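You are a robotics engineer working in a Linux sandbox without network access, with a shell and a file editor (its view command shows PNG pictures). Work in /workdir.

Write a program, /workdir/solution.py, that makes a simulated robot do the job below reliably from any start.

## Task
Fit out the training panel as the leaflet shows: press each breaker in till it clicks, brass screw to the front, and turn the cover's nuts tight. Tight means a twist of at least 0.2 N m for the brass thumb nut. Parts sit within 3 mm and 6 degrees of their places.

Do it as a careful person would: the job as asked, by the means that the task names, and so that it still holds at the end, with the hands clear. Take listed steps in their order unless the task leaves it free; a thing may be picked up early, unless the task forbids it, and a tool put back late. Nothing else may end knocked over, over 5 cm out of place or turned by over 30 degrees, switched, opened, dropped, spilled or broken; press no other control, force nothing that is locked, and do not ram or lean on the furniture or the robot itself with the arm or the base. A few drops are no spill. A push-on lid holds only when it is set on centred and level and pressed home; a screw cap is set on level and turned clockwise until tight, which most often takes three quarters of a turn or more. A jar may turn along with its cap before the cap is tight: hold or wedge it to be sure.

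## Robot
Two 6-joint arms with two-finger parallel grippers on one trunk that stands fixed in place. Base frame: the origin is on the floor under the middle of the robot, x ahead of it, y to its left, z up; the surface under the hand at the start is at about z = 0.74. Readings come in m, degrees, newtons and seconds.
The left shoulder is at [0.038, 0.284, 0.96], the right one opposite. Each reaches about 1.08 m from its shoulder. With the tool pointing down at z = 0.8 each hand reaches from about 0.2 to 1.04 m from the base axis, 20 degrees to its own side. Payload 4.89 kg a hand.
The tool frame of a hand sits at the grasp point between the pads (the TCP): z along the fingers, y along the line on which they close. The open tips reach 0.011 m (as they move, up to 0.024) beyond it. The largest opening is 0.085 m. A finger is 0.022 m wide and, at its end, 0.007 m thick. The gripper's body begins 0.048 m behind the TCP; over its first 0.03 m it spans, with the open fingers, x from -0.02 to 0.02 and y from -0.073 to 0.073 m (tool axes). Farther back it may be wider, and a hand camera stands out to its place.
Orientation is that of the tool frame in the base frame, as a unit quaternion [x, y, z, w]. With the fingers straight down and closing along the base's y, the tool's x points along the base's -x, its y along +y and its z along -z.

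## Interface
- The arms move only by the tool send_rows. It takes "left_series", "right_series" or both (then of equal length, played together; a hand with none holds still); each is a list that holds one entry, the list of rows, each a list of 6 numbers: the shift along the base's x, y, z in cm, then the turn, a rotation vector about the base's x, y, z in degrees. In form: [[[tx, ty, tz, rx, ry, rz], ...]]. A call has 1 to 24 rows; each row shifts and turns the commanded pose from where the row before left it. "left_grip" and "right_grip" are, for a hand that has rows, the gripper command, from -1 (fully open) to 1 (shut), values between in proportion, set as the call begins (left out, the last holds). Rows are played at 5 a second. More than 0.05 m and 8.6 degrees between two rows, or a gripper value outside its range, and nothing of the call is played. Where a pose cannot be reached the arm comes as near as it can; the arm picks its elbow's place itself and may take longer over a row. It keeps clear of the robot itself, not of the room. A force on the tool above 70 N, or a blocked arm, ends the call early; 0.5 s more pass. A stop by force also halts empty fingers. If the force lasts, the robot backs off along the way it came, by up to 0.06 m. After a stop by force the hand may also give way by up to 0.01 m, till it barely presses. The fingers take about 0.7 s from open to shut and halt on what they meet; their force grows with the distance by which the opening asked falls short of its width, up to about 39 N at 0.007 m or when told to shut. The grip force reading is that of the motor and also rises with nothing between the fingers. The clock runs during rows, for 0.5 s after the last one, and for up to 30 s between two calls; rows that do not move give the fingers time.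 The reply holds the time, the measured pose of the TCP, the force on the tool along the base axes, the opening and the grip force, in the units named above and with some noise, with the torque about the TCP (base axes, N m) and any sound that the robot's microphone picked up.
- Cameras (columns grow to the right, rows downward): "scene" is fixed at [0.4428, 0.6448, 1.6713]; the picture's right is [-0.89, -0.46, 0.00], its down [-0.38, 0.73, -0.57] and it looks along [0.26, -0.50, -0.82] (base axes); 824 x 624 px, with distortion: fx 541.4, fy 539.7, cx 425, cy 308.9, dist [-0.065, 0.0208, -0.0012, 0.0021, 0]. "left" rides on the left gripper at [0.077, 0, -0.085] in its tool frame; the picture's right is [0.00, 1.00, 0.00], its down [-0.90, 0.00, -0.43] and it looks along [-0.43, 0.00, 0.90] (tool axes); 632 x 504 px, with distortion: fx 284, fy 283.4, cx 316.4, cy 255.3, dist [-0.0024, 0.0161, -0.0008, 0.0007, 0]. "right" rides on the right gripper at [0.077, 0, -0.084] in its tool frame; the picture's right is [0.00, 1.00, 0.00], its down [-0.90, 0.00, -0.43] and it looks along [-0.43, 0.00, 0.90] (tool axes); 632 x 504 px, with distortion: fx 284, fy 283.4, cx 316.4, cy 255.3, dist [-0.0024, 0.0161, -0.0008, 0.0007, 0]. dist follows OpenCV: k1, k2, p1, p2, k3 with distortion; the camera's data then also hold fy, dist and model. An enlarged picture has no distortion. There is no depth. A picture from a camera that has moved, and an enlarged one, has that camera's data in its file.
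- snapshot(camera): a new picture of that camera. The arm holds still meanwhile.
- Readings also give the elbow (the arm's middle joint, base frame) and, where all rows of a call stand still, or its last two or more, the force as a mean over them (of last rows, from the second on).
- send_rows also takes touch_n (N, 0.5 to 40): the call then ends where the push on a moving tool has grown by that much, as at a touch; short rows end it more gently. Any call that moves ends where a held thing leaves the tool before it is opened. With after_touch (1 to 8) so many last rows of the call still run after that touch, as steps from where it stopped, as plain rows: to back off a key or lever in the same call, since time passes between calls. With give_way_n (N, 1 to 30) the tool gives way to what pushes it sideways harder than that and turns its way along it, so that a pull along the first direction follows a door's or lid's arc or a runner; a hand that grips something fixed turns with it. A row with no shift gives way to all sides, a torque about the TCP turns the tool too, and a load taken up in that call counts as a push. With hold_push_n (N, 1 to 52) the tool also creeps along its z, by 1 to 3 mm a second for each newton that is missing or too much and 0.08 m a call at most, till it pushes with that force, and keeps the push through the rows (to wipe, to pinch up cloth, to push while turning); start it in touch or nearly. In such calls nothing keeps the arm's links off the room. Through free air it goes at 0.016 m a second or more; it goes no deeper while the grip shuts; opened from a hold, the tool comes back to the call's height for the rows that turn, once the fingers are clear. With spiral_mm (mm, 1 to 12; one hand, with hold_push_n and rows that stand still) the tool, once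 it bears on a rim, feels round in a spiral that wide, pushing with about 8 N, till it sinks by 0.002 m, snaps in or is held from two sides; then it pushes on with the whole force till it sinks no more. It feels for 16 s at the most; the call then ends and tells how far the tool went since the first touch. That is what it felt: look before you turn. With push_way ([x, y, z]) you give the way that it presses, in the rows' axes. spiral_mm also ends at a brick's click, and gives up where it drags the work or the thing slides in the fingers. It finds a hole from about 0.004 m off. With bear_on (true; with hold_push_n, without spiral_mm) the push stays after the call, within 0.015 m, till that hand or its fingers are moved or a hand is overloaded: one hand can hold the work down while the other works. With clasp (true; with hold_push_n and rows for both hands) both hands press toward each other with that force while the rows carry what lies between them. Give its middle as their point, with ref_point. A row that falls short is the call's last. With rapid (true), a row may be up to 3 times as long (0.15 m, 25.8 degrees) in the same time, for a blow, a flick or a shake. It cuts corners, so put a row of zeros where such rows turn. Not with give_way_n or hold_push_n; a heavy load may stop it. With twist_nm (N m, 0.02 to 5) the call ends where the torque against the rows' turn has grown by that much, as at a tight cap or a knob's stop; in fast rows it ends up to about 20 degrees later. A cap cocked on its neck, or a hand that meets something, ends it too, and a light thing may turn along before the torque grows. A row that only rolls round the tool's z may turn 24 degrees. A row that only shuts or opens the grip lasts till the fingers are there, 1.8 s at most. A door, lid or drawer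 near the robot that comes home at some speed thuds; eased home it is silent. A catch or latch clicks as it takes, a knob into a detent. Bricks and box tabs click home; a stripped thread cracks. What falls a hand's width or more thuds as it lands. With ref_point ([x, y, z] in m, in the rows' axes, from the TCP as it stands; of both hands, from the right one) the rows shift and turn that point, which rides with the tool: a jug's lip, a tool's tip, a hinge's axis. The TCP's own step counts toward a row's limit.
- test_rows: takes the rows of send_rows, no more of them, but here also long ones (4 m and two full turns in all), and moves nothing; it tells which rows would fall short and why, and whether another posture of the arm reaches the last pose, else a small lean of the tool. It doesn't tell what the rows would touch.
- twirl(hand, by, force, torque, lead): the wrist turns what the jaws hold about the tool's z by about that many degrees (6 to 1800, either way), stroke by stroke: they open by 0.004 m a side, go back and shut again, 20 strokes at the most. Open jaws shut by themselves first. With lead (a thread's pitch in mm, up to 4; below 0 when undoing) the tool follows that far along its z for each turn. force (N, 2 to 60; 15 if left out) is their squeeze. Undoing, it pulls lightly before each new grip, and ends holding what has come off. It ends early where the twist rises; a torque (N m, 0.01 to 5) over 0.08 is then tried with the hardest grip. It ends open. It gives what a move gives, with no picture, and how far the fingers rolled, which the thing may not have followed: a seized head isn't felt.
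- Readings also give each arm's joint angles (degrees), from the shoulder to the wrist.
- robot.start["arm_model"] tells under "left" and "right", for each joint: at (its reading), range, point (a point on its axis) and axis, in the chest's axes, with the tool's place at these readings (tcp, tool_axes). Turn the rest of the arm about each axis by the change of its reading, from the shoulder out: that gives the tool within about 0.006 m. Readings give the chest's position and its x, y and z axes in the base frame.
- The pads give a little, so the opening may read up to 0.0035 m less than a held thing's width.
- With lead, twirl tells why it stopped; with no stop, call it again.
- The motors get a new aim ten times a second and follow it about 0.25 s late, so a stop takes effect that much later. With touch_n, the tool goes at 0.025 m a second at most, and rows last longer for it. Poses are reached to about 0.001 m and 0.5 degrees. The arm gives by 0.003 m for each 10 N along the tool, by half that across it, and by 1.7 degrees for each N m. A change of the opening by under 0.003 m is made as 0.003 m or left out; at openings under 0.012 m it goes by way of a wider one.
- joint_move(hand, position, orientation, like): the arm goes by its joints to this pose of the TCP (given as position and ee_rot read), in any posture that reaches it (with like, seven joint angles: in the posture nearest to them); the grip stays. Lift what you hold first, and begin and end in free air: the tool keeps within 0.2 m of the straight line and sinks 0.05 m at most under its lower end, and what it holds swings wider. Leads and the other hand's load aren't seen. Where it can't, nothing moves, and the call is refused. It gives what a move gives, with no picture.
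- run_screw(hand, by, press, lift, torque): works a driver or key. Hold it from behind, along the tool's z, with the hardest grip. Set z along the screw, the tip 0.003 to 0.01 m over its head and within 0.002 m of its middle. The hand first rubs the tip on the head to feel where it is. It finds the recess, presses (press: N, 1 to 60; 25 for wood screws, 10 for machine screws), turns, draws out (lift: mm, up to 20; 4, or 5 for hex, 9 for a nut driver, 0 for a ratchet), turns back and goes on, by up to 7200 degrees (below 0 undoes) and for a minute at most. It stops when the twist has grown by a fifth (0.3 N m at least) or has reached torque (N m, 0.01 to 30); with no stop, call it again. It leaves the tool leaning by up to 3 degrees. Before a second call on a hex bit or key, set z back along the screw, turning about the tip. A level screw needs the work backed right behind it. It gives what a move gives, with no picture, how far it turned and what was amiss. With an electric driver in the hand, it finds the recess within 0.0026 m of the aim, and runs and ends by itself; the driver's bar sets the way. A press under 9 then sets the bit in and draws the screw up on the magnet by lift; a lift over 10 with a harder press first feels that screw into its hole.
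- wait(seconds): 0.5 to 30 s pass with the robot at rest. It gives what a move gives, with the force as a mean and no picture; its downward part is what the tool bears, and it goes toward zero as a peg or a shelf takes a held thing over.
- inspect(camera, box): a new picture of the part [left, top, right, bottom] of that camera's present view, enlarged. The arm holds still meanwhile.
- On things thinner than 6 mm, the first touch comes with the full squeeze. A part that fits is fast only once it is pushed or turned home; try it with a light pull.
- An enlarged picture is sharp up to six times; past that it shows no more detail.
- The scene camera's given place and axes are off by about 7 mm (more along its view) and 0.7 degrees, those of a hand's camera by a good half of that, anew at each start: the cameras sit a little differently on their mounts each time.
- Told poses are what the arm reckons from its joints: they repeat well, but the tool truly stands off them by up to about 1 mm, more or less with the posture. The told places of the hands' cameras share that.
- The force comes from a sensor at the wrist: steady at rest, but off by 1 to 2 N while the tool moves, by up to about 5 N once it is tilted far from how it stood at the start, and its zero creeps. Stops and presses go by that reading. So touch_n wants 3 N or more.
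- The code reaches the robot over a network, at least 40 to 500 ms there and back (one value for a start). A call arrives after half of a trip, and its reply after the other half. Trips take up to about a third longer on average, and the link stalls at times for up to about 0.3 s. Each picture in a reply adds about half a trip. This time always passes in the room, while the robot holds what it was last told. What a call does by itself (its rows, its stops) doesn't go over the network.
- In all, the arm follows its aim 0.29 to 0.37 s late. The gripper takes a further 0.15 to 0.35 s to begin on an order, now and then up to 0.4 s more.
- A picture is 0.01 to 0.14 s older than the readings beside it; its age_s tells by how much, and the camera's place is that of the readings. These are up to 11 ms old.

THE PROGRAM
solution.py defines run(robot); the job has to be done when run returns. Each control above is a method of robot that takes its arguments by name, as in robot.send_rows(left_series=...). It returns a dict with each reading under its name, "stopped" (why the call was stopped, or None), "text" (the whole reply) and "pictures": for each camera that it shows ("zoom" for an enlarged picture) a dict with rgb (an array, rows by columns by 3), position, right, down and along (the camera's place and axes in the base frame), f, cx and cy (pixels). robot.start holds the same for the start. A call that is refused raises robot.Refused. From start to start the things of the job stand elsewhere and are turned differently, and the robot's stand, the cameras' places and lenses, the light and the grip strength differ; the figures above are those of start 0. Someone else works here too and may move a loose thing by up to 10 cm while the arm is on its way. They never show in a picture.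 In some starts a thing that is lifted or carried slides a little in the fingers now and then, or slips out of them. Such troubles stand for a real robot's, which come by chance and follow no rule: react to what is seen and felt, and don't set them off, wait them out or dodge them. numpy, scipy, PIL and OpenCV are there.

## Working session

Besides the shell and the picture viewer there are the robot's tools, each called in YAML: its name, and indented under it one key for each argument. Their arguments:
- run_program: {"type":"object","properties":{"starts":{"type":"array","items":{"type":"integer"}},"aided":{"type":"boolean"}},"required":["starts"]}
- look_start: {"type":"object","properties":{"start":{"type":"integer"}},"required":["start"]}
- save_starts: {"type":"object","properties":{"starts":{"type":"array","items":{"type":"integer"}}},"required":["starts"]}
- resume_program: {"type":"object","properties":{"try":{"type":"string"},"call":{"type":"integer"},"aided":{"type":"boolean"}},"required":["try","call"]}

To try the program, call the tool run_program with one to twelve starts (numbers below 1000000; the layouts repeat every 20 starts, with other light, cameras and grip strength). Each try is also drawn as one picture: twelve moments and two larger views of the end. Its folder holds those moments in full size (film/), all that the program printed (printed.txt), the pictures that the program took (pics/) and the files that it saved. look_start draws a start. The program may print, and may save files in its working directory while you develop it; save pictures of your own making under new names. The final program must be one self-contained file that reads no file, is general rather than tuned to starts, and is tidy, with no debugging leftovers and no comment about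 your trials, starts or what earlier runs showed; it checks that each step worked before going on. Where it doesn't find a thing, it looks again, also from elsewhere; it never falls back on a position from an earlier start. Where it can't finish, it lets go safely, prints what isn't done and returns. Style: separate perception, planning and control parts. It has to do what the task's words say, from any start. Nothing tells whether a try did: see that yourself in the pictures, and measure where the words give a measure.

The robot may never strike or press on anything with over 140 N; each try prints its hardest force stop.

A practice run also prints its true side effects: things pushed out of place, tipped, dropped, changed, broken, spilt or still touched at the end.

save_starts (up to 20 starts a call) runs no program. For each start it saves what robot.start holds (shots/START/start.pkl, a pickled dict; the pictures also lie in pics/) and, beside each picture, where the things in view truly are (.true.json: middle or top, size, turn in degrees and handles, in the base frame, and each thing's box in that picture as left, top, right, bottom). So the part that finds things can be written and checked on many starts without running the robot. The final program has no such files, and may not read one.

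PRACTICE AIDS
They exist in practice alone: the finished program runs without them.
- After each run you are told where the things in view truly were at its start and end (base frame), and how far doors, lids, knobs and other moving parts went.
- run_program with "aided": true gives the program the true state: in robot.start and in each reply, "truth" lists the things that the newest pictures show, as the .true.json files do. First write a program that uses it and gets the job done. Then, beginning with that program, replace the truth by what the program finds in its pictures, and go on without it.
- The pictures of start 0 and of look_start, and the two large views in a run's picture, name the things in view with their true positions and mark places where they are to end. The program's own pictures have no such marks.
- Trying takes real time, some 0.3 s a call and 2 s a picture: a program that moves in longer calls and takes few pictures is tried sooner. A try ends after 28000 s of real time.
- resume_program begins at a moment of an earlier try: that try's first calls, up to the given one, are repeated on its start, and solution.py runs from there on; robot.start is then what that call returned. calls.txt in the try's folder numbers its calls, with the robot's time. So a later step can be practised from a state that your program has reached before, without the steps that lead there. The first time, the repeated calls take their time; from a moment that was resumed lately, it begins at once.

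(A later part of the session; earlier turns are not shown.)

```bash
cd /workdir; sed -n 1,520p solution.py
```

```text
"""Fits out the training panel: bars, breakers, cover and thumb nuts, as the leaflet shows.

Geometry and models   the things of the job, the gripper, and how each is held
Perception            finds and measures these models in the hand cameras' pictures
Planning              arm kinematics, clearance, routes, and the choice of grasps
Control               the arms' moves, the checked steps, and the job as a whole
"""
import contextlib
import copy
import itertools
from collections import namedtuple
from functools import cached_property, lru_cache

import cv2
import numpy as np
from scipy.optimize import least_squares
from scipy.spatial.transform import Rotation

MM = 0.001
EX, EY, EZ = np.eye(3)


# =============================================================================
# Geometry
# =============================================================================

def turn(axis, degrees):
    """Rotation matrix about a unit axis."""
    return cv2.Rodrigues(np.asarray(axis, float) * np.radians(degrees))[0]


def turn_vector(matrix):
    """Rotation vector of a matrix, in radians."""
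    return Rotation.from_matrix(matrix).as_rotvec()


def frame(rotation=np.eye(3), place=(0, 0, 0)):
    """A pose as a 4 x 4 matrix; stacks of rotations and places give a stack of poses."""
    pose = np.zeros(np.broadcast_shapes(np.shape(rotation)[:-2], np.shape(place)[:-1]) + (4, 4))
    pose[..., :3, :3], pose[..., :3, 3], pose[..., 3, 3] = rotation, place, 1
    return pose


def frame_from_axes(axes, place):
    return frame(Rotation.from_matrix(np.array(axes, float).T).as_matrix(), place)


def inverse(pose):
    return frame(pose[:3, :3].T, -pose[:3, :3].T @ pose[:3, 3])


def carry(pose, points):
    """Points given in the frame `pose`, expressed in its parent frame."""
    return np.asarray(points) @ pose[:3, :3].T + pose[:3, 3]


def shifted(pose, shift):
    return frame(pose[:3, :3], pose[:3, 3] + shift)


def nudge(step, pivot=np.zeros(3)):
    """The motion of a shift (step[:3]) and a turn about a pivot (step[3:], radians)."""
    rotation = Rotation.from_rotvec(step[..., 3:]).as_matrix()
    return frame(rotation, pivot - (rotation @ pivot[..., None])[..., 0] + step[..., :3])


def gap(a, b):
    """Distance (m) and angle (degrees) between two poses."""
    angle = np.degrees(np.linalg.norm(turn_vector(a[:3, :3] @ b[:3, :3].T)))
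    return np.linalg.norm(a[:3, 3] - b[:3, 3]), angle


def yaw_of(pose):
    return np.degrees(np.arctan2(pose[1, 0], pose[0, 0]))


def tilt_of(pose):
    return np.degrees(np.arccos(np.clip(pose[2, 2], -1, 1)))


def unit(vectors):
    return vectors / np.linalg.norm(vectors, axis=-1, keepdims=True)


def spread(shifts_mm, turns_degrees):
    """How far a pose may be off, along and about three axes."""
    return np.r_[np.ones(3) * shifts_mm * MM, np.radians(np.ones(3) * turns_degrees)]


def pointing_down(yaw, lean=0.0):
    """Tool orientation. At yaw 0 the camera is on the robot's side; a lean lowers it."""
    return turn(EZ, yaw) @ turn(EY, 180 - lean)


def directions(count):
    """Unit vectors spread evenly over the sphere."""
    k = np.arange(count) + 0.5
    z, angle = 1 - 2 * k / count, np.pi * (1 + 5 ** 0.5) * k
    return np.c_[np.sqrt(1 - z * z) * np.cos(angle), np.sqrt(1 - z * z) * np.sin(angle), z]


class Solid(namedtuple("Solid", "middle half colour round")):
    """A box, or the upright cylinder inside it. A flat one is a mark on a face."""

    def moved(self, shift):
        return self._replace(middle=self.middle + shift)

    def edge_rows(self, spacing):
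        """Rows of: a point on an edge, a half step along it, and two directions across it."""
        middle, half = self.middle, self.half
        if self.round:
            count = max(8, int(2 * np.pi * half[0] / spacing))
            for k, z in itertools.product(range(count), {-half[2], half[2]}):
                out = turn(EZ, 360 * k / count) @ EX
                yield middle + half[0] * out + z * EZ, np.cross(EZ, out) * 0.1 * half[0], out, EZ
            return
        for order in ((0, 1, 2), (1, 2, 0), (2, 0, 1)):
            (along, u, v), (length, du, dv) = np.eye(3)[list(order)], half[list(order)]
            count = int(round(2 * length / spacing))
            for k, a, b in itertools.product(range(count), {-du, du}, {-dv, dv}):
                point = middle + along * length * ((2 * k + 1) / count - 1) + a * u + b * v
                yield point, along * 0.7 * length / count, u, v

    def face_rows(self, spacing, rng):
        """Rows of: a random point just outside a face, and the face's normal."""
        areas = np.roll(self.half, 1) * np.roll(self.half, 2)
        count = int(8 * areas.sum() / spacing ** 2) + 8
        normals = np.eye(3)[rng.choice(3, count, p=areas / areas.sum())] * rng.choice(SIDES, (count, 1))
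        points = np.where(normals, normals, rng.uniform(-0.8, 0.8, (count, 3)))
        if self.round:
            points[:, :2] = unit(points[:, :2]) * np.abs(points[:, :2]).max(1, keepdims=True)
            normals = np.where(normals[:, 2:], normals, points * (1, 1, 0))
        return np.stack([self.middle + points * (self.half + 0.05 * MM), normals], 1)


def span(middle, half):
    return middle - half, middle + half


def box(x, y, z, colour, round_=False):
    """A solid from its ranges in mm."""
    low, high = np.array([x, y, z], float).T * MM
    return Solid((low + high) / 2, np.abs(high - low) / 2, colour, round_)


def cylinder(x, y, radius, z, colour):
    return box(span(x, radius), span(y, radius), z, colour, True)


# `detail` is a colour or an edge's direction; `seen` tells, per line of sight, how much each point counts.
Samples = namedtuple("Samples", "points detail seen")


class Shape:
    """A rigid thing made of solids, with sample points on its edges and faces."""

    SIGHT_LINES = directions(240)
    SAMPLE_COUNT = 110

    def __init__(self, solids, spacing=4 * MM):
        self.solids = solids
        self.spacing = spacing
        bodies = [solid for solid in solids if solid.half[2] > 0]
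        self.middles, self.halves, self.colours, self.rounds = map(np.array, zip(*bodies))
        self.low = (self.middles - self.halves).min(0)
        self.high = (self.middles + self.halves).max(0)
        self.middle = (self.low + self.high) / 2
        self.radius = np.linalg.norm(self.high - self.low) / 2
        self.corners = np.array(list(itertools.product(*zip(self.low, self.high))))
        self.slimness = self.radius / np.sqrt(self.radius ** 2 - (self.high - self.middle) ** 2)    # about each axis

    def distances(self, points):
        """Signed distance from each point to each solid."""
        offset = np.abs(points[:, None] - self.middles)
        over = offset - self.halves
        radial = np.hypot(offset[..., 0], offset[..., 1]) - self.halves[:, 0]
        over[:, self.rounds, 0] = radial[:, self.rounds]
        over[:, self.rounds, 1] = -1.0
        return np.linalg.norm(np.maximum(over, 0), axis=2) + np.minimum(over.max(2), 0)

    def hides(self, points, eye, margin=-0.2 * MM):
        """Which points have a solid between them and the eye (both in this shape's frame)."""
        start = points[:, None] - self.middles
        way = (eye - points)[:, None]
        way = np.where(np.abs(way) < 1e-9, 1e-9, way)
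        halves = self.halves + margin
        first, second = (-halves - start) / way, (halves - start) / way
        enter, leave = np.minimum(first, second).max(2), np.maximum(first, second).min(2)
        a = (way[..., :2] ** 2).sum(2)
        b = (start[..., :2] * way[..., :2]).sum(2)
        square = b * b - a * ((start[..., :2] ** 2).sum(2) - halves[:, 0] ** 2)
        root = np.sqrt(np.maximum(square, 0))
        enter = np.where(self.rounds, np.maximum(enter, (-b - root) / a), enter)
        leave = np.where(self.rounds, np.minimum(leave, (-b + root) / a), leave)
        return (np.minimum(leave, 1) > np.maximum(enter, 0) + 1e-9).any(1)

    def _colour_at(self, points):
        distance = self.distances(points)
        return np.where(distance.min(1) < 0, self.colours[distance.argmin(1)], "")

    @cached_property
    def edge_rows(self):
        """Points on all edges that show, each with a half step along its edge."""
        rows = []
        for solid in (solid for solid in self.solids if solid.colour != "text"):
            found = np.array(list(solid.edge_rows(self.spacing))).reshape(-1, 4, 3)
            if solid.half[2] > 0:
                point, _, u, v = found.transpose(1, 0, 2)
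                around = np.array([self._colour_at(point + 0.1 * MM * (a * u + b * v))
                                   for a, b in itertools.product((1, -1), repeat=2)])
                filled = (around != "").sum(0)
                flush = (filled == 2) & ((around == solid.colour).sum(0) == 2)
                found = found[(filled < 4) & ~flush]
            rows.append(found[:, :2])
        return np.concatenate(rows)

    def edges(self, eye):
        """The edge points that the eye sees, outlines of cylinders included."""
        rows = [self.edge_rows]
        for middle, half in zip(self.middles[self.rounds], self.halves[self.rounds]):
            to_eye = (eye - middle) * (1, 1, 0)
            cosine = half[0] / max(np.linalg.norm(to_eye), 1e-6)
            count = int(round(2 * half[2] / self.spacing))
            if cosine < 0.5 and count:
                heights = half[2] * ((2 * np.arange(count) + 1) / count - 1)
                steps = np.tile(EZ * 0.7 * half[2] / count, (count, 1))
                for sign in (1, -1):
                    out = turn(EZ, sign * np.degrees(np.arccos(cosine))) @ unit(to_eye)
                    rows.append(np.stack([middle + half[0] * out + np.outer(heights, EZ), steps], 1))
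        rows = np.concatenate(rows)
        rows = rows[~self.hides(rows[:, 0], eye)]
        return rows[:, 0], rows[:, 1]

    def _samples(self, points, detail, groups, normals=None):
        """A few of the points, small groups well represented, and how much each shows from where."""
        _, group, sizes = np.unique(groups, return_inverse=True, return_counts=True)
        chance = sizes[group] ** -0.5 * (1 if normals is None else 1 + 2 * (normals[:, 2] > 0.5))
        kept = np.random.default_rng(0).choice(len(points), min(self.SAMPLE_COUNT, len(points)),
                                               replace=False, p=chance / chance.sum())
        seen = np.array([~self.hides(points[kept], self.middle + line, -0.01 * MM) for line in self.SIGHT_LINES])
        if normals is not None:
            seen = seen * np.maximum(self.SIGHT_LINES @ normals[kept].T, 0)
        return Samples(points[kept].astype(np.float32), detail[kept], seen.astype(np.float32))

    @cached_property
    def edge_samples(self):
        """Points on the edges, and on the lines that run along thick cylinders."""
        mantles = [(middle + half[0] * turn(EZ, angle) @ EX, EZ) for angle in range(0, 360, 15)
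                   for middle, half in zip(self.middles[self.rounds], self.halves[self.rounds]) if half[0] > 8 * MM]
        points, steps = np.array([*self.edge_rows, *mantles]).transpose(1, 0, 2)
        return self._samples(points, unit(steps).astype(np.float32), np.abs(steps).argmax(1))

    @cached_property
    def face_samples(self):
        rng = np.random.default_rng(0)
        rows, colours = np.zeros((0, 2, 3)), np.zeros(0, int)
        for solid in self.solids:
            marked = (np.abs(rows[:, 0] - solid.middle) < solid.half + 0.1 * MM).all(1) & (solid.half[2] == 0)
            new = solid.face_rows(self.spacing / 2, rng)
            new = new[(self.distances(new[:, 0]).min(1) > 0) & (solid.colour in COLOURS)]
            new = new if solid.half[2] else new[new[:, 1, 2] > 0]
            rows = np.r_[rows[~marked], new]
            colours = np.r_[colours[~marked], [COLOURS.index(solid.colour) for _ in new]].astype(int)
        return self._samples(rows[:, 0], colours, colours, rows[:, 1])


# =============================================================================
# Models (sizes in mm; a thing's origin is the middle of its underside)
# =============================================================================

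COLOURS = ("red", "blue", "yellow", "green", "brass", "copper", "black", "grey", "white")
SIDES = (1, -1)
TABLE_HEIGHT = 0.74
SLOT_PITCH = 28
SLOTS = (-3, -2, -1, 1, 2, 3, 4, 5)
UPRIGHT = np.eye(3)
ON_SIDE = [turn(EY, 90), turn(EY, -90)]
ON_END = [turn(EX, 90), turn(EX, -90)]
UPSIDE_DOWN = turn(EX, 180)
LEAFLET_LEAN = turn(EX, 60.3)

# The pads close along `axis` on `width`. They come along `way` till their tips are at `point`;
# coming from the side instead, they go `sink` past it. An `awkward` grip serves only where no other does.
Grip = namedtuple("Grip", "axis width point sink way awkward", defaults=(0, -EZ, False))

# `key` is the colour near the middle, `rests` the ways it can lie, `yaws` the range of turns to try.
# It is fitted with the first of its grips, and `how` names the way it goes home.
# In the pose `twin` it looks almost the same.
Part = namedtuple("Part", "name shape key rests yaws grips how twin", defaults=((), None, None))


def panel_solids():
    solids = [box(span(0, 166), span(0, 80), (0, 8), "grey"),
              box(span(0, 157), span(0, 38.6), (8, 9.5), "black")]
    for side in SIDES:
        solids += [box(span(0, 166), span(78.5 * side, 1.5), (8, 13.5), "grey"),
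                   box(span(164.5 * side, 1.5), span(0, 80), (8, 13.5), "grey"),
                   box(span(0, 157), span(40.3 * side, 1.7), (8, 21), "black"),
                   cylinder(0, 62 * side, 7, (8, 55), "metal"),
                   cylinder(0, 62 * side, 3, (55, 71), "metal")]
        solids += [cylinder(156 * end, 70 * side, 4, (8, 55), "grey") for end in SIDES]
    solids += [box(span(SLOT_PITCH * (k + 0.5), 1.1), span(0, 38.6), (9.5, 20), "black")
               for k in range(-6, 6) if k != -5]
    solids += [cylinder(x, y, 3, (8, 18), "metal") for x, y in ((-132, 62), (-32, 62), (40, -62), (124, -62))]
    solids += [box(span(SLOT_PITCH * k, 5), span(17, 13), (9.5, 9.5), "copper") for k in (-5, -4, *SLOTS)]
    return solids + [box((-145, -19.5), span(-60, 7), (8, 8), "yellow")]


def leaflet_solids():
    solids = [box(span(0, 210), (0, 297), (-2, 0), "grey"),
              box((74, 194.5), (16.5, 73.5), (0, 0), "plate")]
    solids += [cylinder(134.2, y, 4.5, (0, 0), "brass") for y in (22.4, 67.6)]
    solids += [box(span(134.2 + 10.25 * k, 4.2), span(44.6, 7.6), (0, 0), "printed") for k in SLOTS]
    solids += [box(span(x, 0.6), (7.5, 267), (0, 0), "line") for x in (-201, -67.2, 67.2, 201)]
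    return solids + [box(span(0, 201), span(y, 0.6), (0, 0), "line") for y in (7.5, 93.7, 180.7, 267)]


def breaker(name, colour, half, toggle_half, toggle_colour, screws):
    solids = [box(span(0, half), span(0, 38), (0, 22), "black"),
              box(span(0, half), span(0, 38), (22, 45), colour),
              box(span(0, half - 0.7), span(0, 21), (45, 61), colour),
              box(span(0, toggle_half), (4.5, 12), (61, 68), toggle_colour),
              box(span(0, half - 3), (-17, -2), (61, 61), "text")]
    solids += [cylinder(x, -30, 4.65, (45, 45), "brass") for x in screws]
    grips = [Grip(EY, 42, 48 * EZ), Grip(EY, 76, 20 * EZ), Grip(EX, 2 * half, 28 * EZ)]
    grips += [Grip(EZ, 61, 30.5 * EZ, 0, EY, True), Grip(EX, 2 * half, 18 * EZ, 0, EZ, True)]
    grips += [Grip(axis, width, np.array([0, -24 * end, 22.5]), 0, end * EY, True)
              for axis, width in ((EX, 2 * half), (EZ, 45)) for end in SIDES]
    rests = [UPRIGHT] + ON_SIDE + ON_END
    return Part(name, Shape(solids, 3 * MM), colour, rests, (0, 360), grips, "press", frame(turn(EZ, 180)))


def bar(name, colour, strip_colour, half):
    solids = [box(span(0, half), span(0, 8), (0, 10), colour),
              box(span(0, half - 15), span(0, 8), (10, 15), colour),
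              box(span(0, half - 17), span(0, 5), (15, 25), strip_colour)]
    solids += [cylinder((half - 7) * end, 0, 3.4, (10, 10), "black") for end in SIDES]
    solids += [cylinder((half - 22.7) * k / 3, 0, 3, (25, 25), "metal") for k in range(-3, 4)]
    grips = [Grip(EY, 10, 16.5 * EZ), Grip(EX, 2 * (half - 16), 16 * EZ, 1.5)]
    grips += [Grip(EZ, 25.5, np.array([x, 3 * side, 12.5]), 0, side * EY) for x in (0, -22, 22) for side in SIDES]
    return Part(name, Shape(solids, 3 * MM), colour, [UPRIGHT] + ON_END, (0, 180), grips, "lay")


def cover():
    solids = [box(span(0, 164), span(50.25 * side, 27.75), (0, 3), "grey") for side in SIDES]
    solids += [box(x, span(0, 22.5), (0, 3), "grey") for x in ((-164, -154.5), span(0, 13.5), (154.5, 164))]
    solids += [box(span(0, 7.5), span(0, 17), (3, 33), "black")]
    solids += [cylinder(0, 62 * side, 3.5, (3, 3), "hole") for side in SIDES]
    return Part("cover", Shape(solids, 6 * MM), "black", [UPRIGHT], (0, 180), [Grip(EY, 34, 12 * EZ)], "lay")


def nut():
    solids = [cylinder(0, 0, 8.7, (0, 8), "brass"), cylinder(0, 0, 12.8, (8, 21), "brass")]
    solids += [cylinder(0, 0, 3.1, (z, z), "hole") for z in (0, 21)]
    rests = [UPRIGHT, UPSIDE_DOWN] + [turn(EZ, yaw) @ ON_SIDE[0] for yaw in range(0, 360, 20)]
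    grips = [Grip(EY, 26, 8.5 * EZ), Grip(EY, 26, 3 * EZ)]
    return Part("thumb nut", Shape(solids, 2 * MM), "brass", rests, (0, 1), grips, "screw",
                frame(UPSIDE_DOWN, 29 * MM * EZ))


PANEL = Part("panel", Shape(panel_solids(), 6 * MM), "black", [UPRIGHT], (0, 360))
LEAFLET = Part("leaflet", Shape(leaflet_solids(), 8 * MM), "grey", [LEAFLET_LEAN], (-150, -30))
LEAFLET_STAND = Part("stand", Shape([box(span(0, 215), (-10, 300), (-80, 10), "grey")], 20 * MM), None, [], ())
MAIN = breaker("main breaker", "black", 26.5, 20, "white", (-13, 13))
BREAKERS = [breaker(f"{colour} breaker", colour, 12.5, 6, "black", (0,)) for colour in COLOURS[:3]]
NEUTRAL_BAR = bar("neutral bar", "white", "grey", 57)
GROUND_BAR = bar("ground bar", "green", "metal", 49)
COVER = cover()
NUT = nut()
PARTS = [COVER, *BREAKERS, MAIN, GROUND_BAR, NUT, NEUTRAL_BAR]      # the easiest to tell apart first


def fingertip(opening):
    """How far the finger tips reach beyond the TCP at this opening (both in mm)."""
    return np.sqrt(57.5 ** 2 - (opening / 2 - 5.7) ** 2) - 33.3


@lru_cache(maxsize=None)
def hand(opening):
    """Fingers, gripper body and wrist in the tool frame, for an opening in mm."""
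    half, tip = opening / 2, fingertip(opening)
    solids = [box(span(0, 20), span(0, max(half + 33, 58)), (-65, -48), "black"),
              box(span(0, 20), span(0, 73), (-95, -65), "black"),
              box((-58, -20), span(0, 19), (-122, -80), "black"),
              cylinder(0, 0, 43, (-180, -95), "black")]
    for side in SIDES:
        for x, y, z in ((11, 7.5, (tip - 38, tip)), (8, 13, (tip - 38, tip - 7)),
                        (14, 22, (tip - 46, tip - 36)), (20, 31, (-48, tip - 42))):
            solids.append(box(span(0, x), (side * half, side * (half + y)), z, "black"))
    return Part("hand", Shape(solids), None, [], ())


CAMERA_HOUSING = Part("camera", Shape([box((40, 105), span(0, 25), (-120, -68), "black")], 8 * MM), None, [], ())


class Thing:
    """A model and where it is."""

    def __init__(self, part, pose):
        self.part, self.shape, self.pose = part, part.shape, pose
        self.checks = 0         # how often it was made out from several sides

    @property
    def middle(self):
        return carry(self.pose, self.shape.middle)

    @property
    def bottom(self):
        return carry(self.pose, self.shape.edge_rows[:, 0])[:, 2].min()

    def encloses(self, points, margin):
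        local = carry(inverse(self.pose), points)
        return ((local > self.shape.low - margin) & (local < self.shape.high + margin)).all(-1)

    def distance_to(self, points, enough):
        """Least distance to the points, negative inside, and at most `enough`."""
        near = points[self.encloses(points, enough)]
        return self.shape.distances(carry(inverse(self.pose), near)).min(initial=enough) if len(near) else enough

    def clearance(self, others, enough):
        """Least distance to the other things, negative where they overlap, and at most `enough`."""
        for other in others:
            if np.linalg.norm(self.middle - other.middle) < self.shape.radius + other.shape.radius + enough:
                for a, b in ((self, other), (other, self)):
                    enough = min(enough, a.distance_to(carry(b.pose, b.shape.edge_rows[:, 0]), max(enough, 0)))
        return enough


# A place on the panel (m, in its frame) and the part that belongs there.
Seat = namedtuple("Seat", "part place")


def job_steps(order):
    """The leaflet's steps, each a list of seats that may be filled in any order."""
    def seat(part, *place):
        return Seat(part, tuple(MM * np.array(place)))

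    breakers = [seat(part, SLOT_PITCH * k, 0, 9.5) for part, k in zip(order, SLOTS)]
    return [[seat(NEUTRAL_BAR, -82, 62, 8), seat(GROUND_BAR, 82, -62, 8)], [seat(MAIN, -126, 0, 9.5)],
            breakers[:3], breakers[3:], [seat(COVER, 0, 0, 55.2)], [seat(NUT, 0, 62 * side, 58.2) for side in SIDES]]


def fitted_panel(seats):
    """The panel with these seats filled."""
    solids = [solid.moved(seat.place) for seat in seats for solid in seat.part.shape.solids]
    return PANEL._replace(shape=Shape(PANEL.shape.solids + solids, PANEL.shape.spacing))


# =============================================================================
# Perception
# =============================================================================

NEARBY = 0.12           # m round a place within which a fallen or moved part is sought
QUARTER_TURNS = Rotation.create_group("O").as_matrix()


def ramp(value, start, end):
    return np.clip((value - start) / (end - start), 0, 1)


def kept(method):
    """A property that is remembered for the pictures used last."""
    return property(lru_cache(maxsize=11)(method))


class Camera:
    """What is learnt about a hand camera: the table's colour in it, and its mounting error."""

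    def __init__(self):
        self.table_colour = None
        self.lever = None
        self.mount = np.eye(4)

    def told_pose(self, picture, tool):
        """The picture's pose, its place tied to the tool's so that the arm's own errors cancel."""
        pose = frame_from_axes([picture[axis] for axis in ("right", "down", "along")], picture["position"])
        if self.lever is None:
            self.lever = carry(inverse(pose), tool[:3, 3])
        return shifted(pose, tool[:3, 3] - carry(pose, self.lever))

    def balance(self, views):
        pixels = np.concatenate([view.rgb[::4, ::4].reshape(-1, 3) for view in views]).astype(np.float32)
        plain = (np.ptp(pixels, axis=1) < 0.35 * pixels.max(1)) & (pixels.mean(1) > 0.6 * np.median(pixels))
        self.table_colour = np.median(pixels[plain], axis=0)


class View:
    """A picture without distortion, its camera's place, and the things that rode with the hand."""

    def __init__(self, picture, camera, tool, blockers):
        self.rgb = picture["rgb"]
        self.told = camera.told_pose(picture, tool)
        self.focal, self.centre = picture["f"], np.array([picture["cx"], picture["cy"]])
        self.size = np.array(self.rgb.shape[1::-1])
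        self.camera, self.blockers = camera, list(blockers)
        self.explained = np.zeros(2, np.float32)

    @property
    def pose(self):
        return self.told @ self.camera.mount

    @property
    def eye(self):
        return self.pose[:3, 3]

    def project(self, points, pose=None):
        local = carry(inverse(self.pose if pose is None else pose), points)
        return local[..., :2] / np.maximum(local[..., 2:], MM) * self.focal + self.centre

    def pixel_size(self, points):
        return carry(inverse(self.pose), points)[..., 2] / self.focal

    def on_plane(self, pixels, height):
        rays = np.c_[(pixels - self.centre) / self.focal, np.ones(len(pixels))] @ self.pose[:3, :3].T
        return self.eye + rays * ((height - self.eye[2]) / np.minimum(rays[:, 2:], -0.05))

    def shows(self, points, others=(), border=4):
        """Which points lie in the picture with nothing known in front of them."""
        pixels = self.project(points)
        shown = ((pixels > border) & (pixels < self.size - 1 - border)).all(-1)
```

run_program:
  starts: [100,101,102,103,104,105,106,107]

```text
start 100: the program ran to its end; ended at 1529 s after 454 calls; force stops 0; side effects: none; picture: runs/028_start100/film.png
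truly, at the start (base frame, m): training panel middle [0.78, 0.126, 0.776], turned 38.0 degrees; neutral bar middle [0.75, 0.382, 0.762], turned 0.0 degrees; ground bar middle [0.75, 0.338, 0.762], turned 0.0 degrees; panel cover middle [0.825, 0.494, 0.774], turned 0.0 degrees; main breaker middle [0.848, -0.149, 0.783], turned -89.0 degrees; twenty amp breaker middle [0.729, -0.188, 0.783], turned -89.0 degrees; fifteen amp breaker middle [0.851, -0.283, 0.783], turned -89.0 degrees; ground fault breaker middle [0.834, -0.355, 0.761], turned -134.0 degrees; fifteen amp breaker middle [0.85, -0.227, 0.783], turned -89.0 degrees; twenty amp breaker middle [0.731, -0.292, 0.783], turned -89.0 degrees; twenty amp breaker middle [0.749, -0.135, 0.761], turned -81.0 degrees; ground fault breaker middle [0.73, -0.24, 0.783], turned -89.0 degrees; fifteen amp breaker middle [0.733, -0.344, 0.783], turned -89.0 degrees; brass thumb nut middle [0.864, 0.345, 0.759], turned 11.0 degrees; brass thumb nut middle [0.93, 0.36, 0.759], turned -90.0 degrees; breaker board middle [0.792, -0.238, 0.744], turned -89.0 degrees
truly, at the end (base frame, m): training panel middle [0.78, 0.126, 0.776], turned 38.0 degrees; neutral bar middle [0.677, 0.124, 0.761], turned 38.0 degrees; ground bar middle [0.882, 0.128, 0.761], turned 38.0 degrees; panel cover middle [0.78, 0.126, 0.812], turned 38.0 degrees; main breaker middle [0.681, 0.048, 0.784], turned 38.0 degrees; twenty amp breaker middle [0.824, 0.16, 0.784], turned 38.0 degrees; fifteen amp breaker middle [0.89, 0.213, 0.784], turned 38.0 degrees; ground fault breaker middle [0.868, 0.195, 0.784], turned 38.0 degrees; fifteen amp breaker middle [0.802, 0.143, 0.784], turned 38.0 degrees; twenty amp breaker middle [0.714, 0.074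, 0.784], turned 38.0 degrees; twenty amp breaker middle [0.846, 0.178, 0.784], turned 38.0 degrees; ground fault breaker middle [0.758, 0.108, 0.784], turned 38.0 degrees; fifteen amp breaker middle [0.736, 0.091, 0.784], turned 38.0 degrees; brass thumb nut middle [0.741, 0.174, 0.809], turned 27.0 degrees; brass thumb nut middle [0.818, 0.077, 0.809], turned -174.0 degrees
Looking again: the red breaker slipped from the grip.
Looking again: the red breaker slipped from the grip.
The panel is fitted out.

start 101: the program ran to its end; ended at 1165 s after 355 calls; force stops 0; side effects: none; picture: runs/028_start101/film.png
truly, at the start (base frame, m): training panel middle [0.684, 0.116, 0.776], turned -83.0 degrees; neutral bar middle [0.65, 0.382, 0.762], turned 0.0 degrees; ground bar middle [0.65, 0.338, 0.762], turned 0.0 degrees; panel cover middle [0.725, 0.494, 0.774], turned 0.0 degrees; main breaker middle [0.753, -0.118, 0.783], turned -90.0 degrees; twenty amp breaker middle [0.633, -0.154, 0.783], turned -90.0 degrees; fifteen amp breaker middle [0.743, -0.258, 0.761], turned -97.0 degrees; ground fault breaker middle [0.753, -0.308, 0.783], turned -90.0 degrees; fifteen amp breaker middle [0.753, -0.196, 0.783], turned -90.0 degrees; twenty amp breaker middle [0.633, -0.258, 0.783], turned -90.0 degrees; twenty amp breaker middle [0.633, -0.102, 0.783], turned -90.0 degrees; ground fault breaker middle [0.633, -0.206, 0.783], turned -90.0 degrees; fifteen amp breaker middle [0.642, -0.317, 0.761], turned -93.0 degrees; brass thumb nut middle [0.76, 0.36, 0.759], turned -90.0 degrees; brass thumb nut middle [0.841, 0.365, 0.759], turned 115.0 degrees; breaker board middle [0.695, -0.206, 0.744], turned -90.0 degrees
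truly, at the end (base frame, m): training panel middle [0.684, 0.116, 0.776], turned -83.0 degrees; neutral bar middle [0.736, 0.205, 0.761], turned -83.0 degrees; ground bar middle [0.633, 0.027, 0.761], turned -83.0 degrees; panel cover middle [0.685, 0.116, 0.812], turned -83.0 degrees; main breaker middle [0.669, 0.241, 0.784], turned -83.0 degrees; twenty amp breaker middle [0.674, 0.199, 0.784], turned -83.0 degrees; fifteen amp breaker middle [0.688, 0.088, 0.784], turned -83.0 degrees; ground fault breaker middle [0.698, 0.005, 0.784], turned -83.0 degrees; fifteen amp breaker middle [0.677, 0.172, 0.784], turned -83.0 degrees; twenty amp breaker middle [0.695, 0.033, 0.784], turned -83.0 degrees; twenty amp breaker middle [0.691, 0.061, 0.784], turned -83.0 degrees; ground fault breaker middle [0.681, 0.144, 0.784], turned -83.0 degrees; fifteen amp breaker middle [0.702, -0.023, 0.784], turned -83.0 degrees; brass thumb nut middle [0.623, 0.108, 0.809], turned -106.0 degrees; brass thumb nut middle [0.746, 0.124, 0.809], turned 99.0 degrees; cover board middle [0.725, 0.446, 0.749], turned -90.0 degrees
The panel is fitted out.

start 102: the program ran to its end; ended at 1219 s after 370 calls; force stops 0; side effects: none; picture: runs/028_start102/film.png
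truly, at the start (base frame, m): training panel middle [0.618, 0.06, 0.776], turned -91.0 degrees; neutral bar middle [0.6, 0.332, 0.762], turned 0.0 degrees; ground bar middle [0.6, 0.288, 0.762], turned 0.0 degrees; panel cover middle [0.675, 0.444, 0.774], turned 0.0 degrees; main breaker middle [0.707, -0.19, 0.783], turned -90.0 degrees; twenty amp breaker middle [0.587, -0.227, 0.783], turned -90.0 degrees; fifteen amp breaker middle [0.708, -0.324, 0.783], turned -90.0 degrees; ground fault breaker middle [0.708, -0.38, 0.783], turned -90.0 degrees; fifteen amp breaker middle [0.707, -0.268, 0.783], turned -90.0 degrees; twenty amp breaker middle [0.588, -0.331, 0.783], turned -90.0 degrees; twenty amp breaker middle [0.587, -0.175, 0.783], turned -90.0 degrees; ground fault breaker middle [0.588, -0.279, 0.783], turned -90.0 degrees; fifteen amp breaker middle [0.605, -0.389, 0.761], turned 179.0 degrees; brass thumb nut middle [0.693, 0.295, 0.759], turned 123.0 degrees; brass thumb nut middle [0.78, 0.31, 0.759], turned -90.0 degrees; breaker board middle [0.65, -0.278, 0.744], turned -90.0 degrees
truly, at the end (base frame, m): training panel middle [0.618, 0.06, 0.776], turned -91.0 degrees; neutral bar middle [0.681, 0.141, 0.761], turned -91.0 degrees; ground bar middle [0.555, -0.021, 0.761], turned 89.0 degrees; panel cover middle [0.617, 0.06, 0.812], turned -91.0 degrees; main breaker middle [0.62, 0.186, 0.784], turned -91.0 degrees; twenty amp breaker middle [0.619, 0.144, 0.784], turned -91.0 degrees; fifteen amp breaker middle [0.617, 0.032, 0.784], turned -91.0 degrees; ground fault breaker middle [0.616, -0.052, 0.784], turned -91.0 degrees; fifteen amp breaker middle [0.619, 0.116, 0.784], turned -91.0 degrees; twenty amp breaker middle [0.616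, -0.024, 0.784], turned -90.0 degrees; twenty amp breaker middle [0.617, 0.004, 0.784], turned -91.0 degrees; ground fault breaker middle [0.618, 0.088, 0.784], turned -91.0 degrees; fifteen amp breaker middle [0.615, -0.08, 0.784], turned -91.0 degrees; brass thumb nut middle [0.556, 0.061, 0.809], turned 107.0 degrees; brass thumb nut middle [0.68, 0.059, 0.809], turned -128.0 degrees; cover board middle [0.675, 0.396, 0.749], turned -90.0 degrees
Looking again: the fingers did not close on the ground bar.
The panel is fitted out.

start 103: the program ran to its end; ended at 1074 s after 350 calls; force stops 0; side effects: none; picture: runs/028_start103/film.png
truly, at the start (base frame, m): training panel middle [0.625, 0.07, 0.776], turned -90.0 degrees; neutral bar middle [0.598, 0.328, 0.762], turned 2.0 degrees; ground bar middle [0.56, 0.265, 0.762], turned 7.0 degrees; panel cover middle [0.668, 0.443, 0.774], turned 2.0 degrees; main breaker middle [0.691, -0.199, 0.775], turned 152.0 degrees; twenty amp breaker middle [0.57, -0.263, 0.783], turned -79.0 degrees; fifteen amp breaker middle [0.706, -0.336, 0.783], turned -79.0 degrees; ground fault breaker middle [0.707, -0.397, 0.761], turned 152.0 degrees; fifteen amp breaker middle [0.695, -0.281, 0.783], turned -79.0 degrees; twenty amp breaker middle [0.589, -0.365, 0.783], turned -79.0 degrees; twenty amp breaker middle [0.56, -0.211, 0.783], turned -79.0 degrees; ground fault breaker middle [0.579, -0.314, 0.783], turned -79.0 degrees; fifteen amp breaker middle [0.599, -0.416, 0.783], turned -79.0 degrees; brass thumb nut middle [0.708, 0.311, 0.759], turned -88.0 degrees; brass thumb nut middle [0.768, 0.309, 0.759], turned -28.0 degrees; breaker board middle [0.64, -0.302, 0.744], turned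 -79.0 degrees
truly, at the end (base frame, m): training panel middle [0.625, 0.07, 0.776], turned -90.0 degrees; neutral bar middle [0.687, 0.152, 0.761], turned -90.0 degrees; ground bar middle [0.563, -0.012, 0.761], turned -90.0 degrees; panel cover middle [0.625, 0.07, 0.812], turned -90.0 degrees; main breaker middle [0.625, 0.196, 0.784], turned -90.0 degrees; twenty amp breaker middle [0.625, 0.014, 0.784], turned -90.0 degrees; fifteen amp breaker middle [0.625, 0.042, 0.784], turned -90.0 degrees; ground fault breaker middle [0.625, -0.042, 0.784], turned -90.0 degrees; fifteen amp breaker middle [0.625, 0.126, 0.784], turned -90.0 degrees; twenty amp breaker middle [0.625, -0.014, 0.784], turned -90.0 degrees; twenty amp breaker middle [0.625, 0.154, 0.784], turned -90.0 degrees; ground fault breaker middle [0.625, 0.098, 0.784], turned -90.0 degrees; fifteen amp breaker middle [0.625, -0.07, 0.784], turned -90.0 degrees; brass thumb nut middle [0.563, 0.07, 0.809], turned -97.0 degrees; brass thumb nut middle [0.687, 0.07, 0.809], turned -53.0 degrees; cover board middle [0.67, 0.395, 0.749], turned -88.0 degrees
The panel is fitted out.

start 104: the program ran to its end; ended at 1042 s after 313 calls; force stops 0; side effects: none; picture: runs/028_start104/film.png
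truly, at the start (base frame, m): training panel middle [0.67, -0.008, 0.776], turned -8.0 degrees; neutral bar middle [0.534, 0.234, 0.753], turned -65.0 degrees; ground bar middle [0.651, 0.201, 0.758], turned 161.0 degrees; panel cover middle [0.725, 0.394, 0.774], turned 0.0 degrees; main breaker middle [0.752, -0.25, 0.783], turned -93.0 degrees; twenty amp breaker middle [0.63, -0.279, 0.783], turned -93.0 degrees; fifteen amp breaker middle [0.744, -0.384, 0.783], turned -93.0 degrees; ground fault breaker middle [0.741, -0.44, 0.783], turned -93.0 degrees; fifteen amp breaker middle [0.747, -0.328, 0.783], turned -93.0 degrees; twenty amp breaker middle [0.624, -0.383, 0.783], turned -93.0 degrees; twenty amp breaker middle [0.633, -0.227, 0.783], turned -93.0 degrees; ground fault breaker middle [0.627, -0.331, 0.783], turned -93.0 degrees; fifteen amp breaker middle [0.621, -0.435, 0.783], turned -93.0 degrees; brass thumb nut middle [0.76, 0.26, 0.759], turned -90.0 degrees; brass thumb nut middle [0.83, 0.26, 0.759], turned -90.0 degrees; breaker board middle [0.689, -0.334, 0.744], turned -93.0 degrees
truly, at the end (base frame, m): training panel middle [0.67, -0.008, 0.776], turned -8.0 degrees; neutral bar middle [0.597, 0.064, 0.761], turned -8.0 degrees; ground bar middle [0.742, -0.081, 0.761], turned 172.0 degrees; panel cover middle [0.67, -0.008, 0.812], turned -8.0 degrees; main breaker middle [0.545, 0.009, 0.784], turned -8.0 degrees; twenty amp breaker middle [0.753, -0.02, 0.784], turned -8.0 degrees; fifteen amp breaker middle [0.697, -0.012, 0.784], turned -8.0 degrees; ground fault breaker middle [0.642, -0.004, 0.784], turned -8.0 degrees; fifteen amp breaker middle [0.808, -0.028, 0.784], turned -8.0 degrees; twenty amp breaker middle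 [0.586, 0.003, 0.784], turned -8.0 degrees; twenty amp breaker middle [0.725, -0.016, 0.784], turned -8.0 degrees; ground fault breaker middle [0.781, -0.024, 0.784], turned -8.0 degrees; fifteen amp breaker middle [0.614, 0.0, 0.784], turned -8.0 degrees; brass thumb nut middle [0.661, -0.07, 0.809], turned -117.0 degrees; brass thumb nut middle [0.678, 0.053, 0.809], turned -120.0 degrees; folded blue t-shirt middle [0.504, 0.806, 0.769], turned -89.0 degrees
The panel is fitted out.

start 105: the program ran to its end; ended at 1266 s after 416 calls; force stops 0; side effects: none; picture: runs/028_start105/film.png
truly, at the start (base frame, m): training panel middle [0.563, -0.03, 0.776], turned 161.0 degrees; neutral bar middle [0.545, 0.278, 0.762], turned 1.0 degrees; ground bar middle [0.423, 0.204, 0.753], turned -7.0 degrees; panel cover middle [0.618, 0.391, 0.774], turned 1.0 degrees; main breaker middle [0.661, -0.233, 0.783], turned -91.0 degrees; twenty amp breaker middle [0.541, -0.268, 0.783], turned -91.0 degrees; fifteen amp breaker middle [0.659, -0.367, 0.783], turned -91.0 degrees; ground fault breaker middle [0.659, -0.423, 0.783], turned -91.0 degrees; fifteen amp breaker middle [0.66, -0.311, 0.783], turned -91.0 degrees; twenty amp breaker middle [0.539, -0.372, 0.783], turned -91.0 degrees; twenty amp breaker middle [0.541, -0.216, 0.783], turned -91.0 degrees; ground fault breaker middle [0.54, -0.32, 0.783], turned -91.0 degrees; fifteen amp breaker middle [0.518, -0.438, 0.761], turned -105.0 degrees; brass thumb nut middle [0.655, 0.258, 0.759], turned -89.0 degrees; brass thumb nut middle [0.725, 0.258, 0.759], turned -89.0 degrees; breaker board middle [0.602, -0.32, 0.744], turned -91.0 degrees
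truly, at the end (base frame, m): training panel middle [0.563, -0.03, 0.776], turned 161.0 degrees; neutral bar middle [0.621, -0.115, 0.761], turned -19.0 degrees; ground bar middle [0.505, 0.055, 0.761], turned -19.0 degrees; panel cover middle [0.563, -0.03, 0.812], turned -18.0 degrees; main breaker middle [0.682, -0.07, 0.784], turned 162.0 degrees; twenty amp breaker middle [0.51, -0.012, 0.784], turned 162.0 degrees; fifteen amp breaker middle [0.537, -0.021, 0.784], turned 161.0 degrees; ground fault breaker middle [0.457, 0.006, 0.784], turned 161.0 degrees; fifteen amp breaker middle [0.616, -0.048, 0.784], turned 161.0 degrees; twenty amp breaker middle [0.484, -0.003, 0.784], turned 161.0 degrees; twenty amp breaker middle [0.643, -0.057, 0.784], turned 162.0 degrees; ground fault breaker middle [0.59, -0.039, 0.784], turned 162.0 degrees; fifteen amp breaker middle [0.431, 0.015, 0.784], turned 161.0 degrees; brass thumb nut middle [0.543, -0.088, 0.809], turned -125.0 degrees; brass thumb nut middle [0.583, 0.029, 0.809], turned -125.0 degrees; cover board middle [0.619, 0.343, 0.749], turned -89.0 degrees
Looking again: the red breaker slipped from the grip.
Looking again: the red breaker slipped from the grip.
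The panel is fitted out.

start 106: the program ran to its end; ended at 1195 s after 374 calls; force stops 0; side effects: none; picture: runs/028_start106/film.png
truly, at the start (base frame, m): training panel middle [0.736, 0.071, 0.776], turned 73.0 degrees; neutral bar middle [0.667, 0.326, 0.762], turned 5.0 degrees; ground bar middle [0.7, 0.288, 0.762], turned 0.0 degrees; panel cover middle [0.775, 0.444, 0.774], turned 0.0 degrees; main breaker middle [0.78, -0.202, 0.783], turned -77.0 degrees; twenty amp breaker middle [0.671, -0.264, 0.783], turned -77.0 degrees; fifteen amp breaker middle [0.81, -0.333, 0.783], turned -77.0 degrees; ground fault breaker middle [0.825, -0.407, 0.761], turned -114.0 degrees; fifteen amp breaker middle [0.798, -0.278, 0.783], turned -77.0 degrees; twenty amp breaker middle [0.694, -0.366, 0.783], turned -77.0 degrees; twenty amp breaker middle [0.66, -0.213, 0.783], turned -77.0 degrees; ground fault breaker middle [0.683, -0.315, 0.783], turned -77.0 degrees; fifteen amp breaker middle [0.724, -0.419, 0.761], turned -162.0 degrees; brass thumb nut middle [0.81, 0.31, 0.759], turned -90.0 degrees; brass thumb nut middle [0.896, 0.325, 0.759], turned -32.0 degrees; breaker board middle [0.743, -0.301, 0.744], turned -77.0 degrees
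truly, at the end (base frame, m): training panel middle [0.736, 0.071, 0.776], turned 73.0 degrees; neutral bar middle [0.653, 0.011, 0.761], turned -107.0 degrees; ground bar middle [0.819, 0.131, 0.761], turned 73.0 degrees; panel cover middle [0.737, 0.071, 0.812], turned -107.0 degrees; main breaker middle [0.699, -0.049, 0.784], turned 73.0 degrees; twenty amp breaker middle [0.761, 0.151, 0.784], turned 73.0 degrees; fifteen amp breaker middle [0.72, 0.017, 0.784], turned 73.0 degrees; ground fault breaker middle [0.769, 0.178, 0.784], turned 73.0 degrees; fifteen amp breaker middle [0.744, 0.098, 0.784], turned 73.0 degrees; twenty amp breaker middle [0.711, -0.009, 0.784], turned 73.0 degrees; twenty amp breaker middle [0.752, 0.125, 0.784], turned 73.0 degrees; ground fault breaker middle [0.728, 0.044, 0.784], turned 73.0 degrees; fifteen amp breaker middle [0.777, 0.205, 0.784], turned 73.0 degrees; brass thumb nut middle [0.795, 0.053, 0.809], turned -131.0 degrees; brass thumb nut middle [0.677, 0.089, 0.809], turned -78.0 degrees
The panel is fitted out.

start 107: the program ran to its end; ended at 1103 s after 348 calls; force stops 0; side effects: none; picture: runs/028_start107/film.png
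truly, at the start (base frame, m): training panel middle [0.641, -0.018, 0.776], turned 3.0 degrees; neutral bar middle [0.644, 0.222, 0.762], turned 6.0 degrees; ground bar middle [0.618, 0.158, 0.762], turned 4.0 degrees; panel cover middle [0.707, 0.341, 0.774], turned 6.0 degrees; main breaker middle [0.76, -0.272, 0.783], turned -96.0 degrees; twenty amp breaker middle [0.637, -0.295, 0.783], turned -96.0 degrees; fifteen amp breaker middle [0.745, -0.405, 0.783], turned -96.0 degrees; ground fault breaker middle [0.739, -0.461, 0.783], turned -96.0 degrees; fifteen amp breaker middle [0.752, -0.35, 0.783], turned -96.0 degrees; twenty amp breaker middle [0.625, -0.398, 0.783], turned -96.0 degrees; twenty amp breaker middle [0.643, -0.243, 0.783], turned -96.0 degrees; ground fault breaker middle [0.631, -0.346, 0.783], turned -96.0 degrees; fifteen amp breaker middle [0.619, -0.45, 0.783], turned -96.0 degrees; brass thumb nut middle [0.756, 0.211, 0.759], turned -84.0 degrees; brass thumb nut middle [0.825, 0.218, 0.759], turned -84.0 degrees; breaker board middle [0.693, -0.353, 0.744], turned -96.0 degrees
truly, at the end (base frame, m): training panel middle [0.641, -0.018, 0.776], turned 3.0 degrees; neutral bar middle [0.555, 0.039, 0.761], turned 3.0 degrees; ground bar middle [0.727, -0.074, 0.761], turned 4.0 degrees; panel cover middle [0.642, -0.018, 0.812], turned 3.0 degrees; main breaker middle [0.515, -0.025, 0.784], turned 3.0 degrees; twenty amp breaker middle [0.697, -0.014, 0.784], turned 3.0 degrees; fifteen amp breaker middle [0.669, -0.016, 0.784], turned 3.0 degrees; ground fault breaker middle [0.613, -0.019, 0.784], turned 4.0 degrees; fifteen amp breaker middle [0.781, -0.009, 0.784], turned 3.0 degrees; twenty amp breaker middle [0.557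, -0.023, 0.784], turned 3.0 degrees; twenty amp breaker middle [0.725, -0.013, 0.784], turned 3.0 degrees; ground fault breaker middle [0.753, -0.011, 0.784], turned 3.0 degrees; fifteen amp breaker middle [0.585, -0.021, 0.784], turned 3.0 degrees; brass thumb nut middle [0.645, -0.079, 0.809], turned 178.0 degrees; brass thumb nut middle [0.637, 0.044, 0.809], turned -101.0 degrees; folded blue t-shirt middle [0.504, 0.756, 0.769], turned -89.0 degrees
Looking again: the fingers did not close on the thumb nut.
The panel is fitted out.
```

View /workdir/runs/028_start105/film.png

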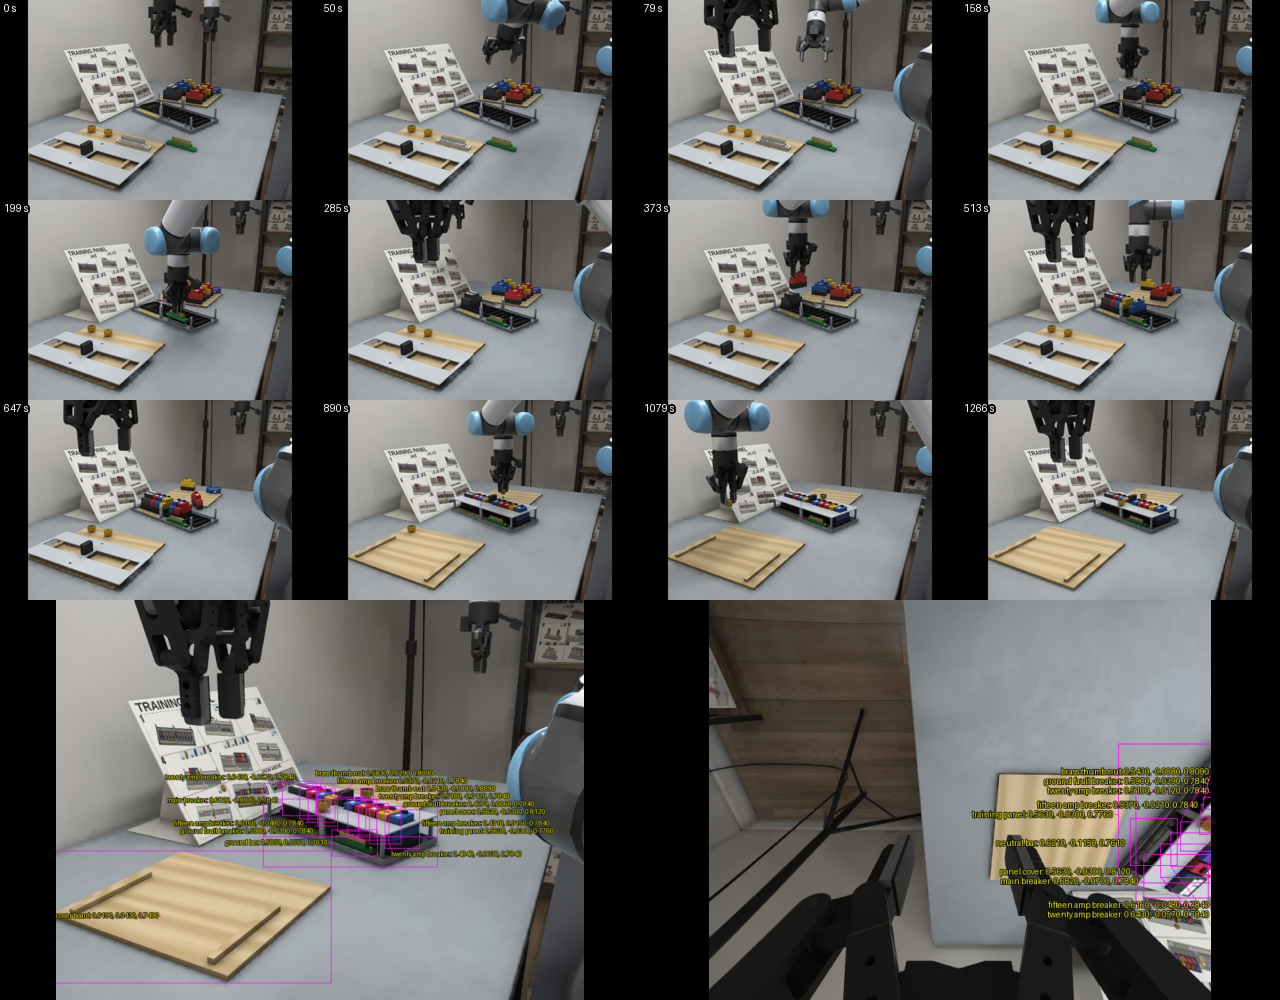

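```bash
cd /workdir; ls runs/028_start105 | head; tail -30 runs/028_start105/calls.txt; cat runs/028_start105/printed.txt
```

```text
calls.txt
film
film.png
pics
printed.txt
solution.py
387 890.5 s send_rows
388 893.5 s send_rows
389 959.7 s twirl
390 1023.7 s twirl
391 1058.7 s twirl
392 1059.7 s send_rows
393 1062.5 s send_rows
394 1062.6 s inspect
395 1066.5 s send_rows
396 1066.6 s inspect
397 1068.2 s send_rows
398 1071.3 s send_rows
399 1072.5 s send_rows
400 1074.4 s send_rows
401 1076.6 s send_rows
402 1078.9 s send_rows
403 1082.1 s send_rows
404 1082.2 s inspect
405 1084.9 s send_rows
406 1086.9 s send_rows
407 1087.0 s inspect
408 1088.5 s send_rows
409 1091.3 s send_rows
410 1157.5 s twirl
411 1221.0 s twirl
412 1257.5 s twirl
413 1258.4 s send_rows
414 1261.2 s send_rows
415 1261.3 s inspect
416 1265.7 s send_rows
Looking again: the red breaker slipped from the grip.
Looking again: the red breaker slipped from the grip.
The panel is fitted out.
```

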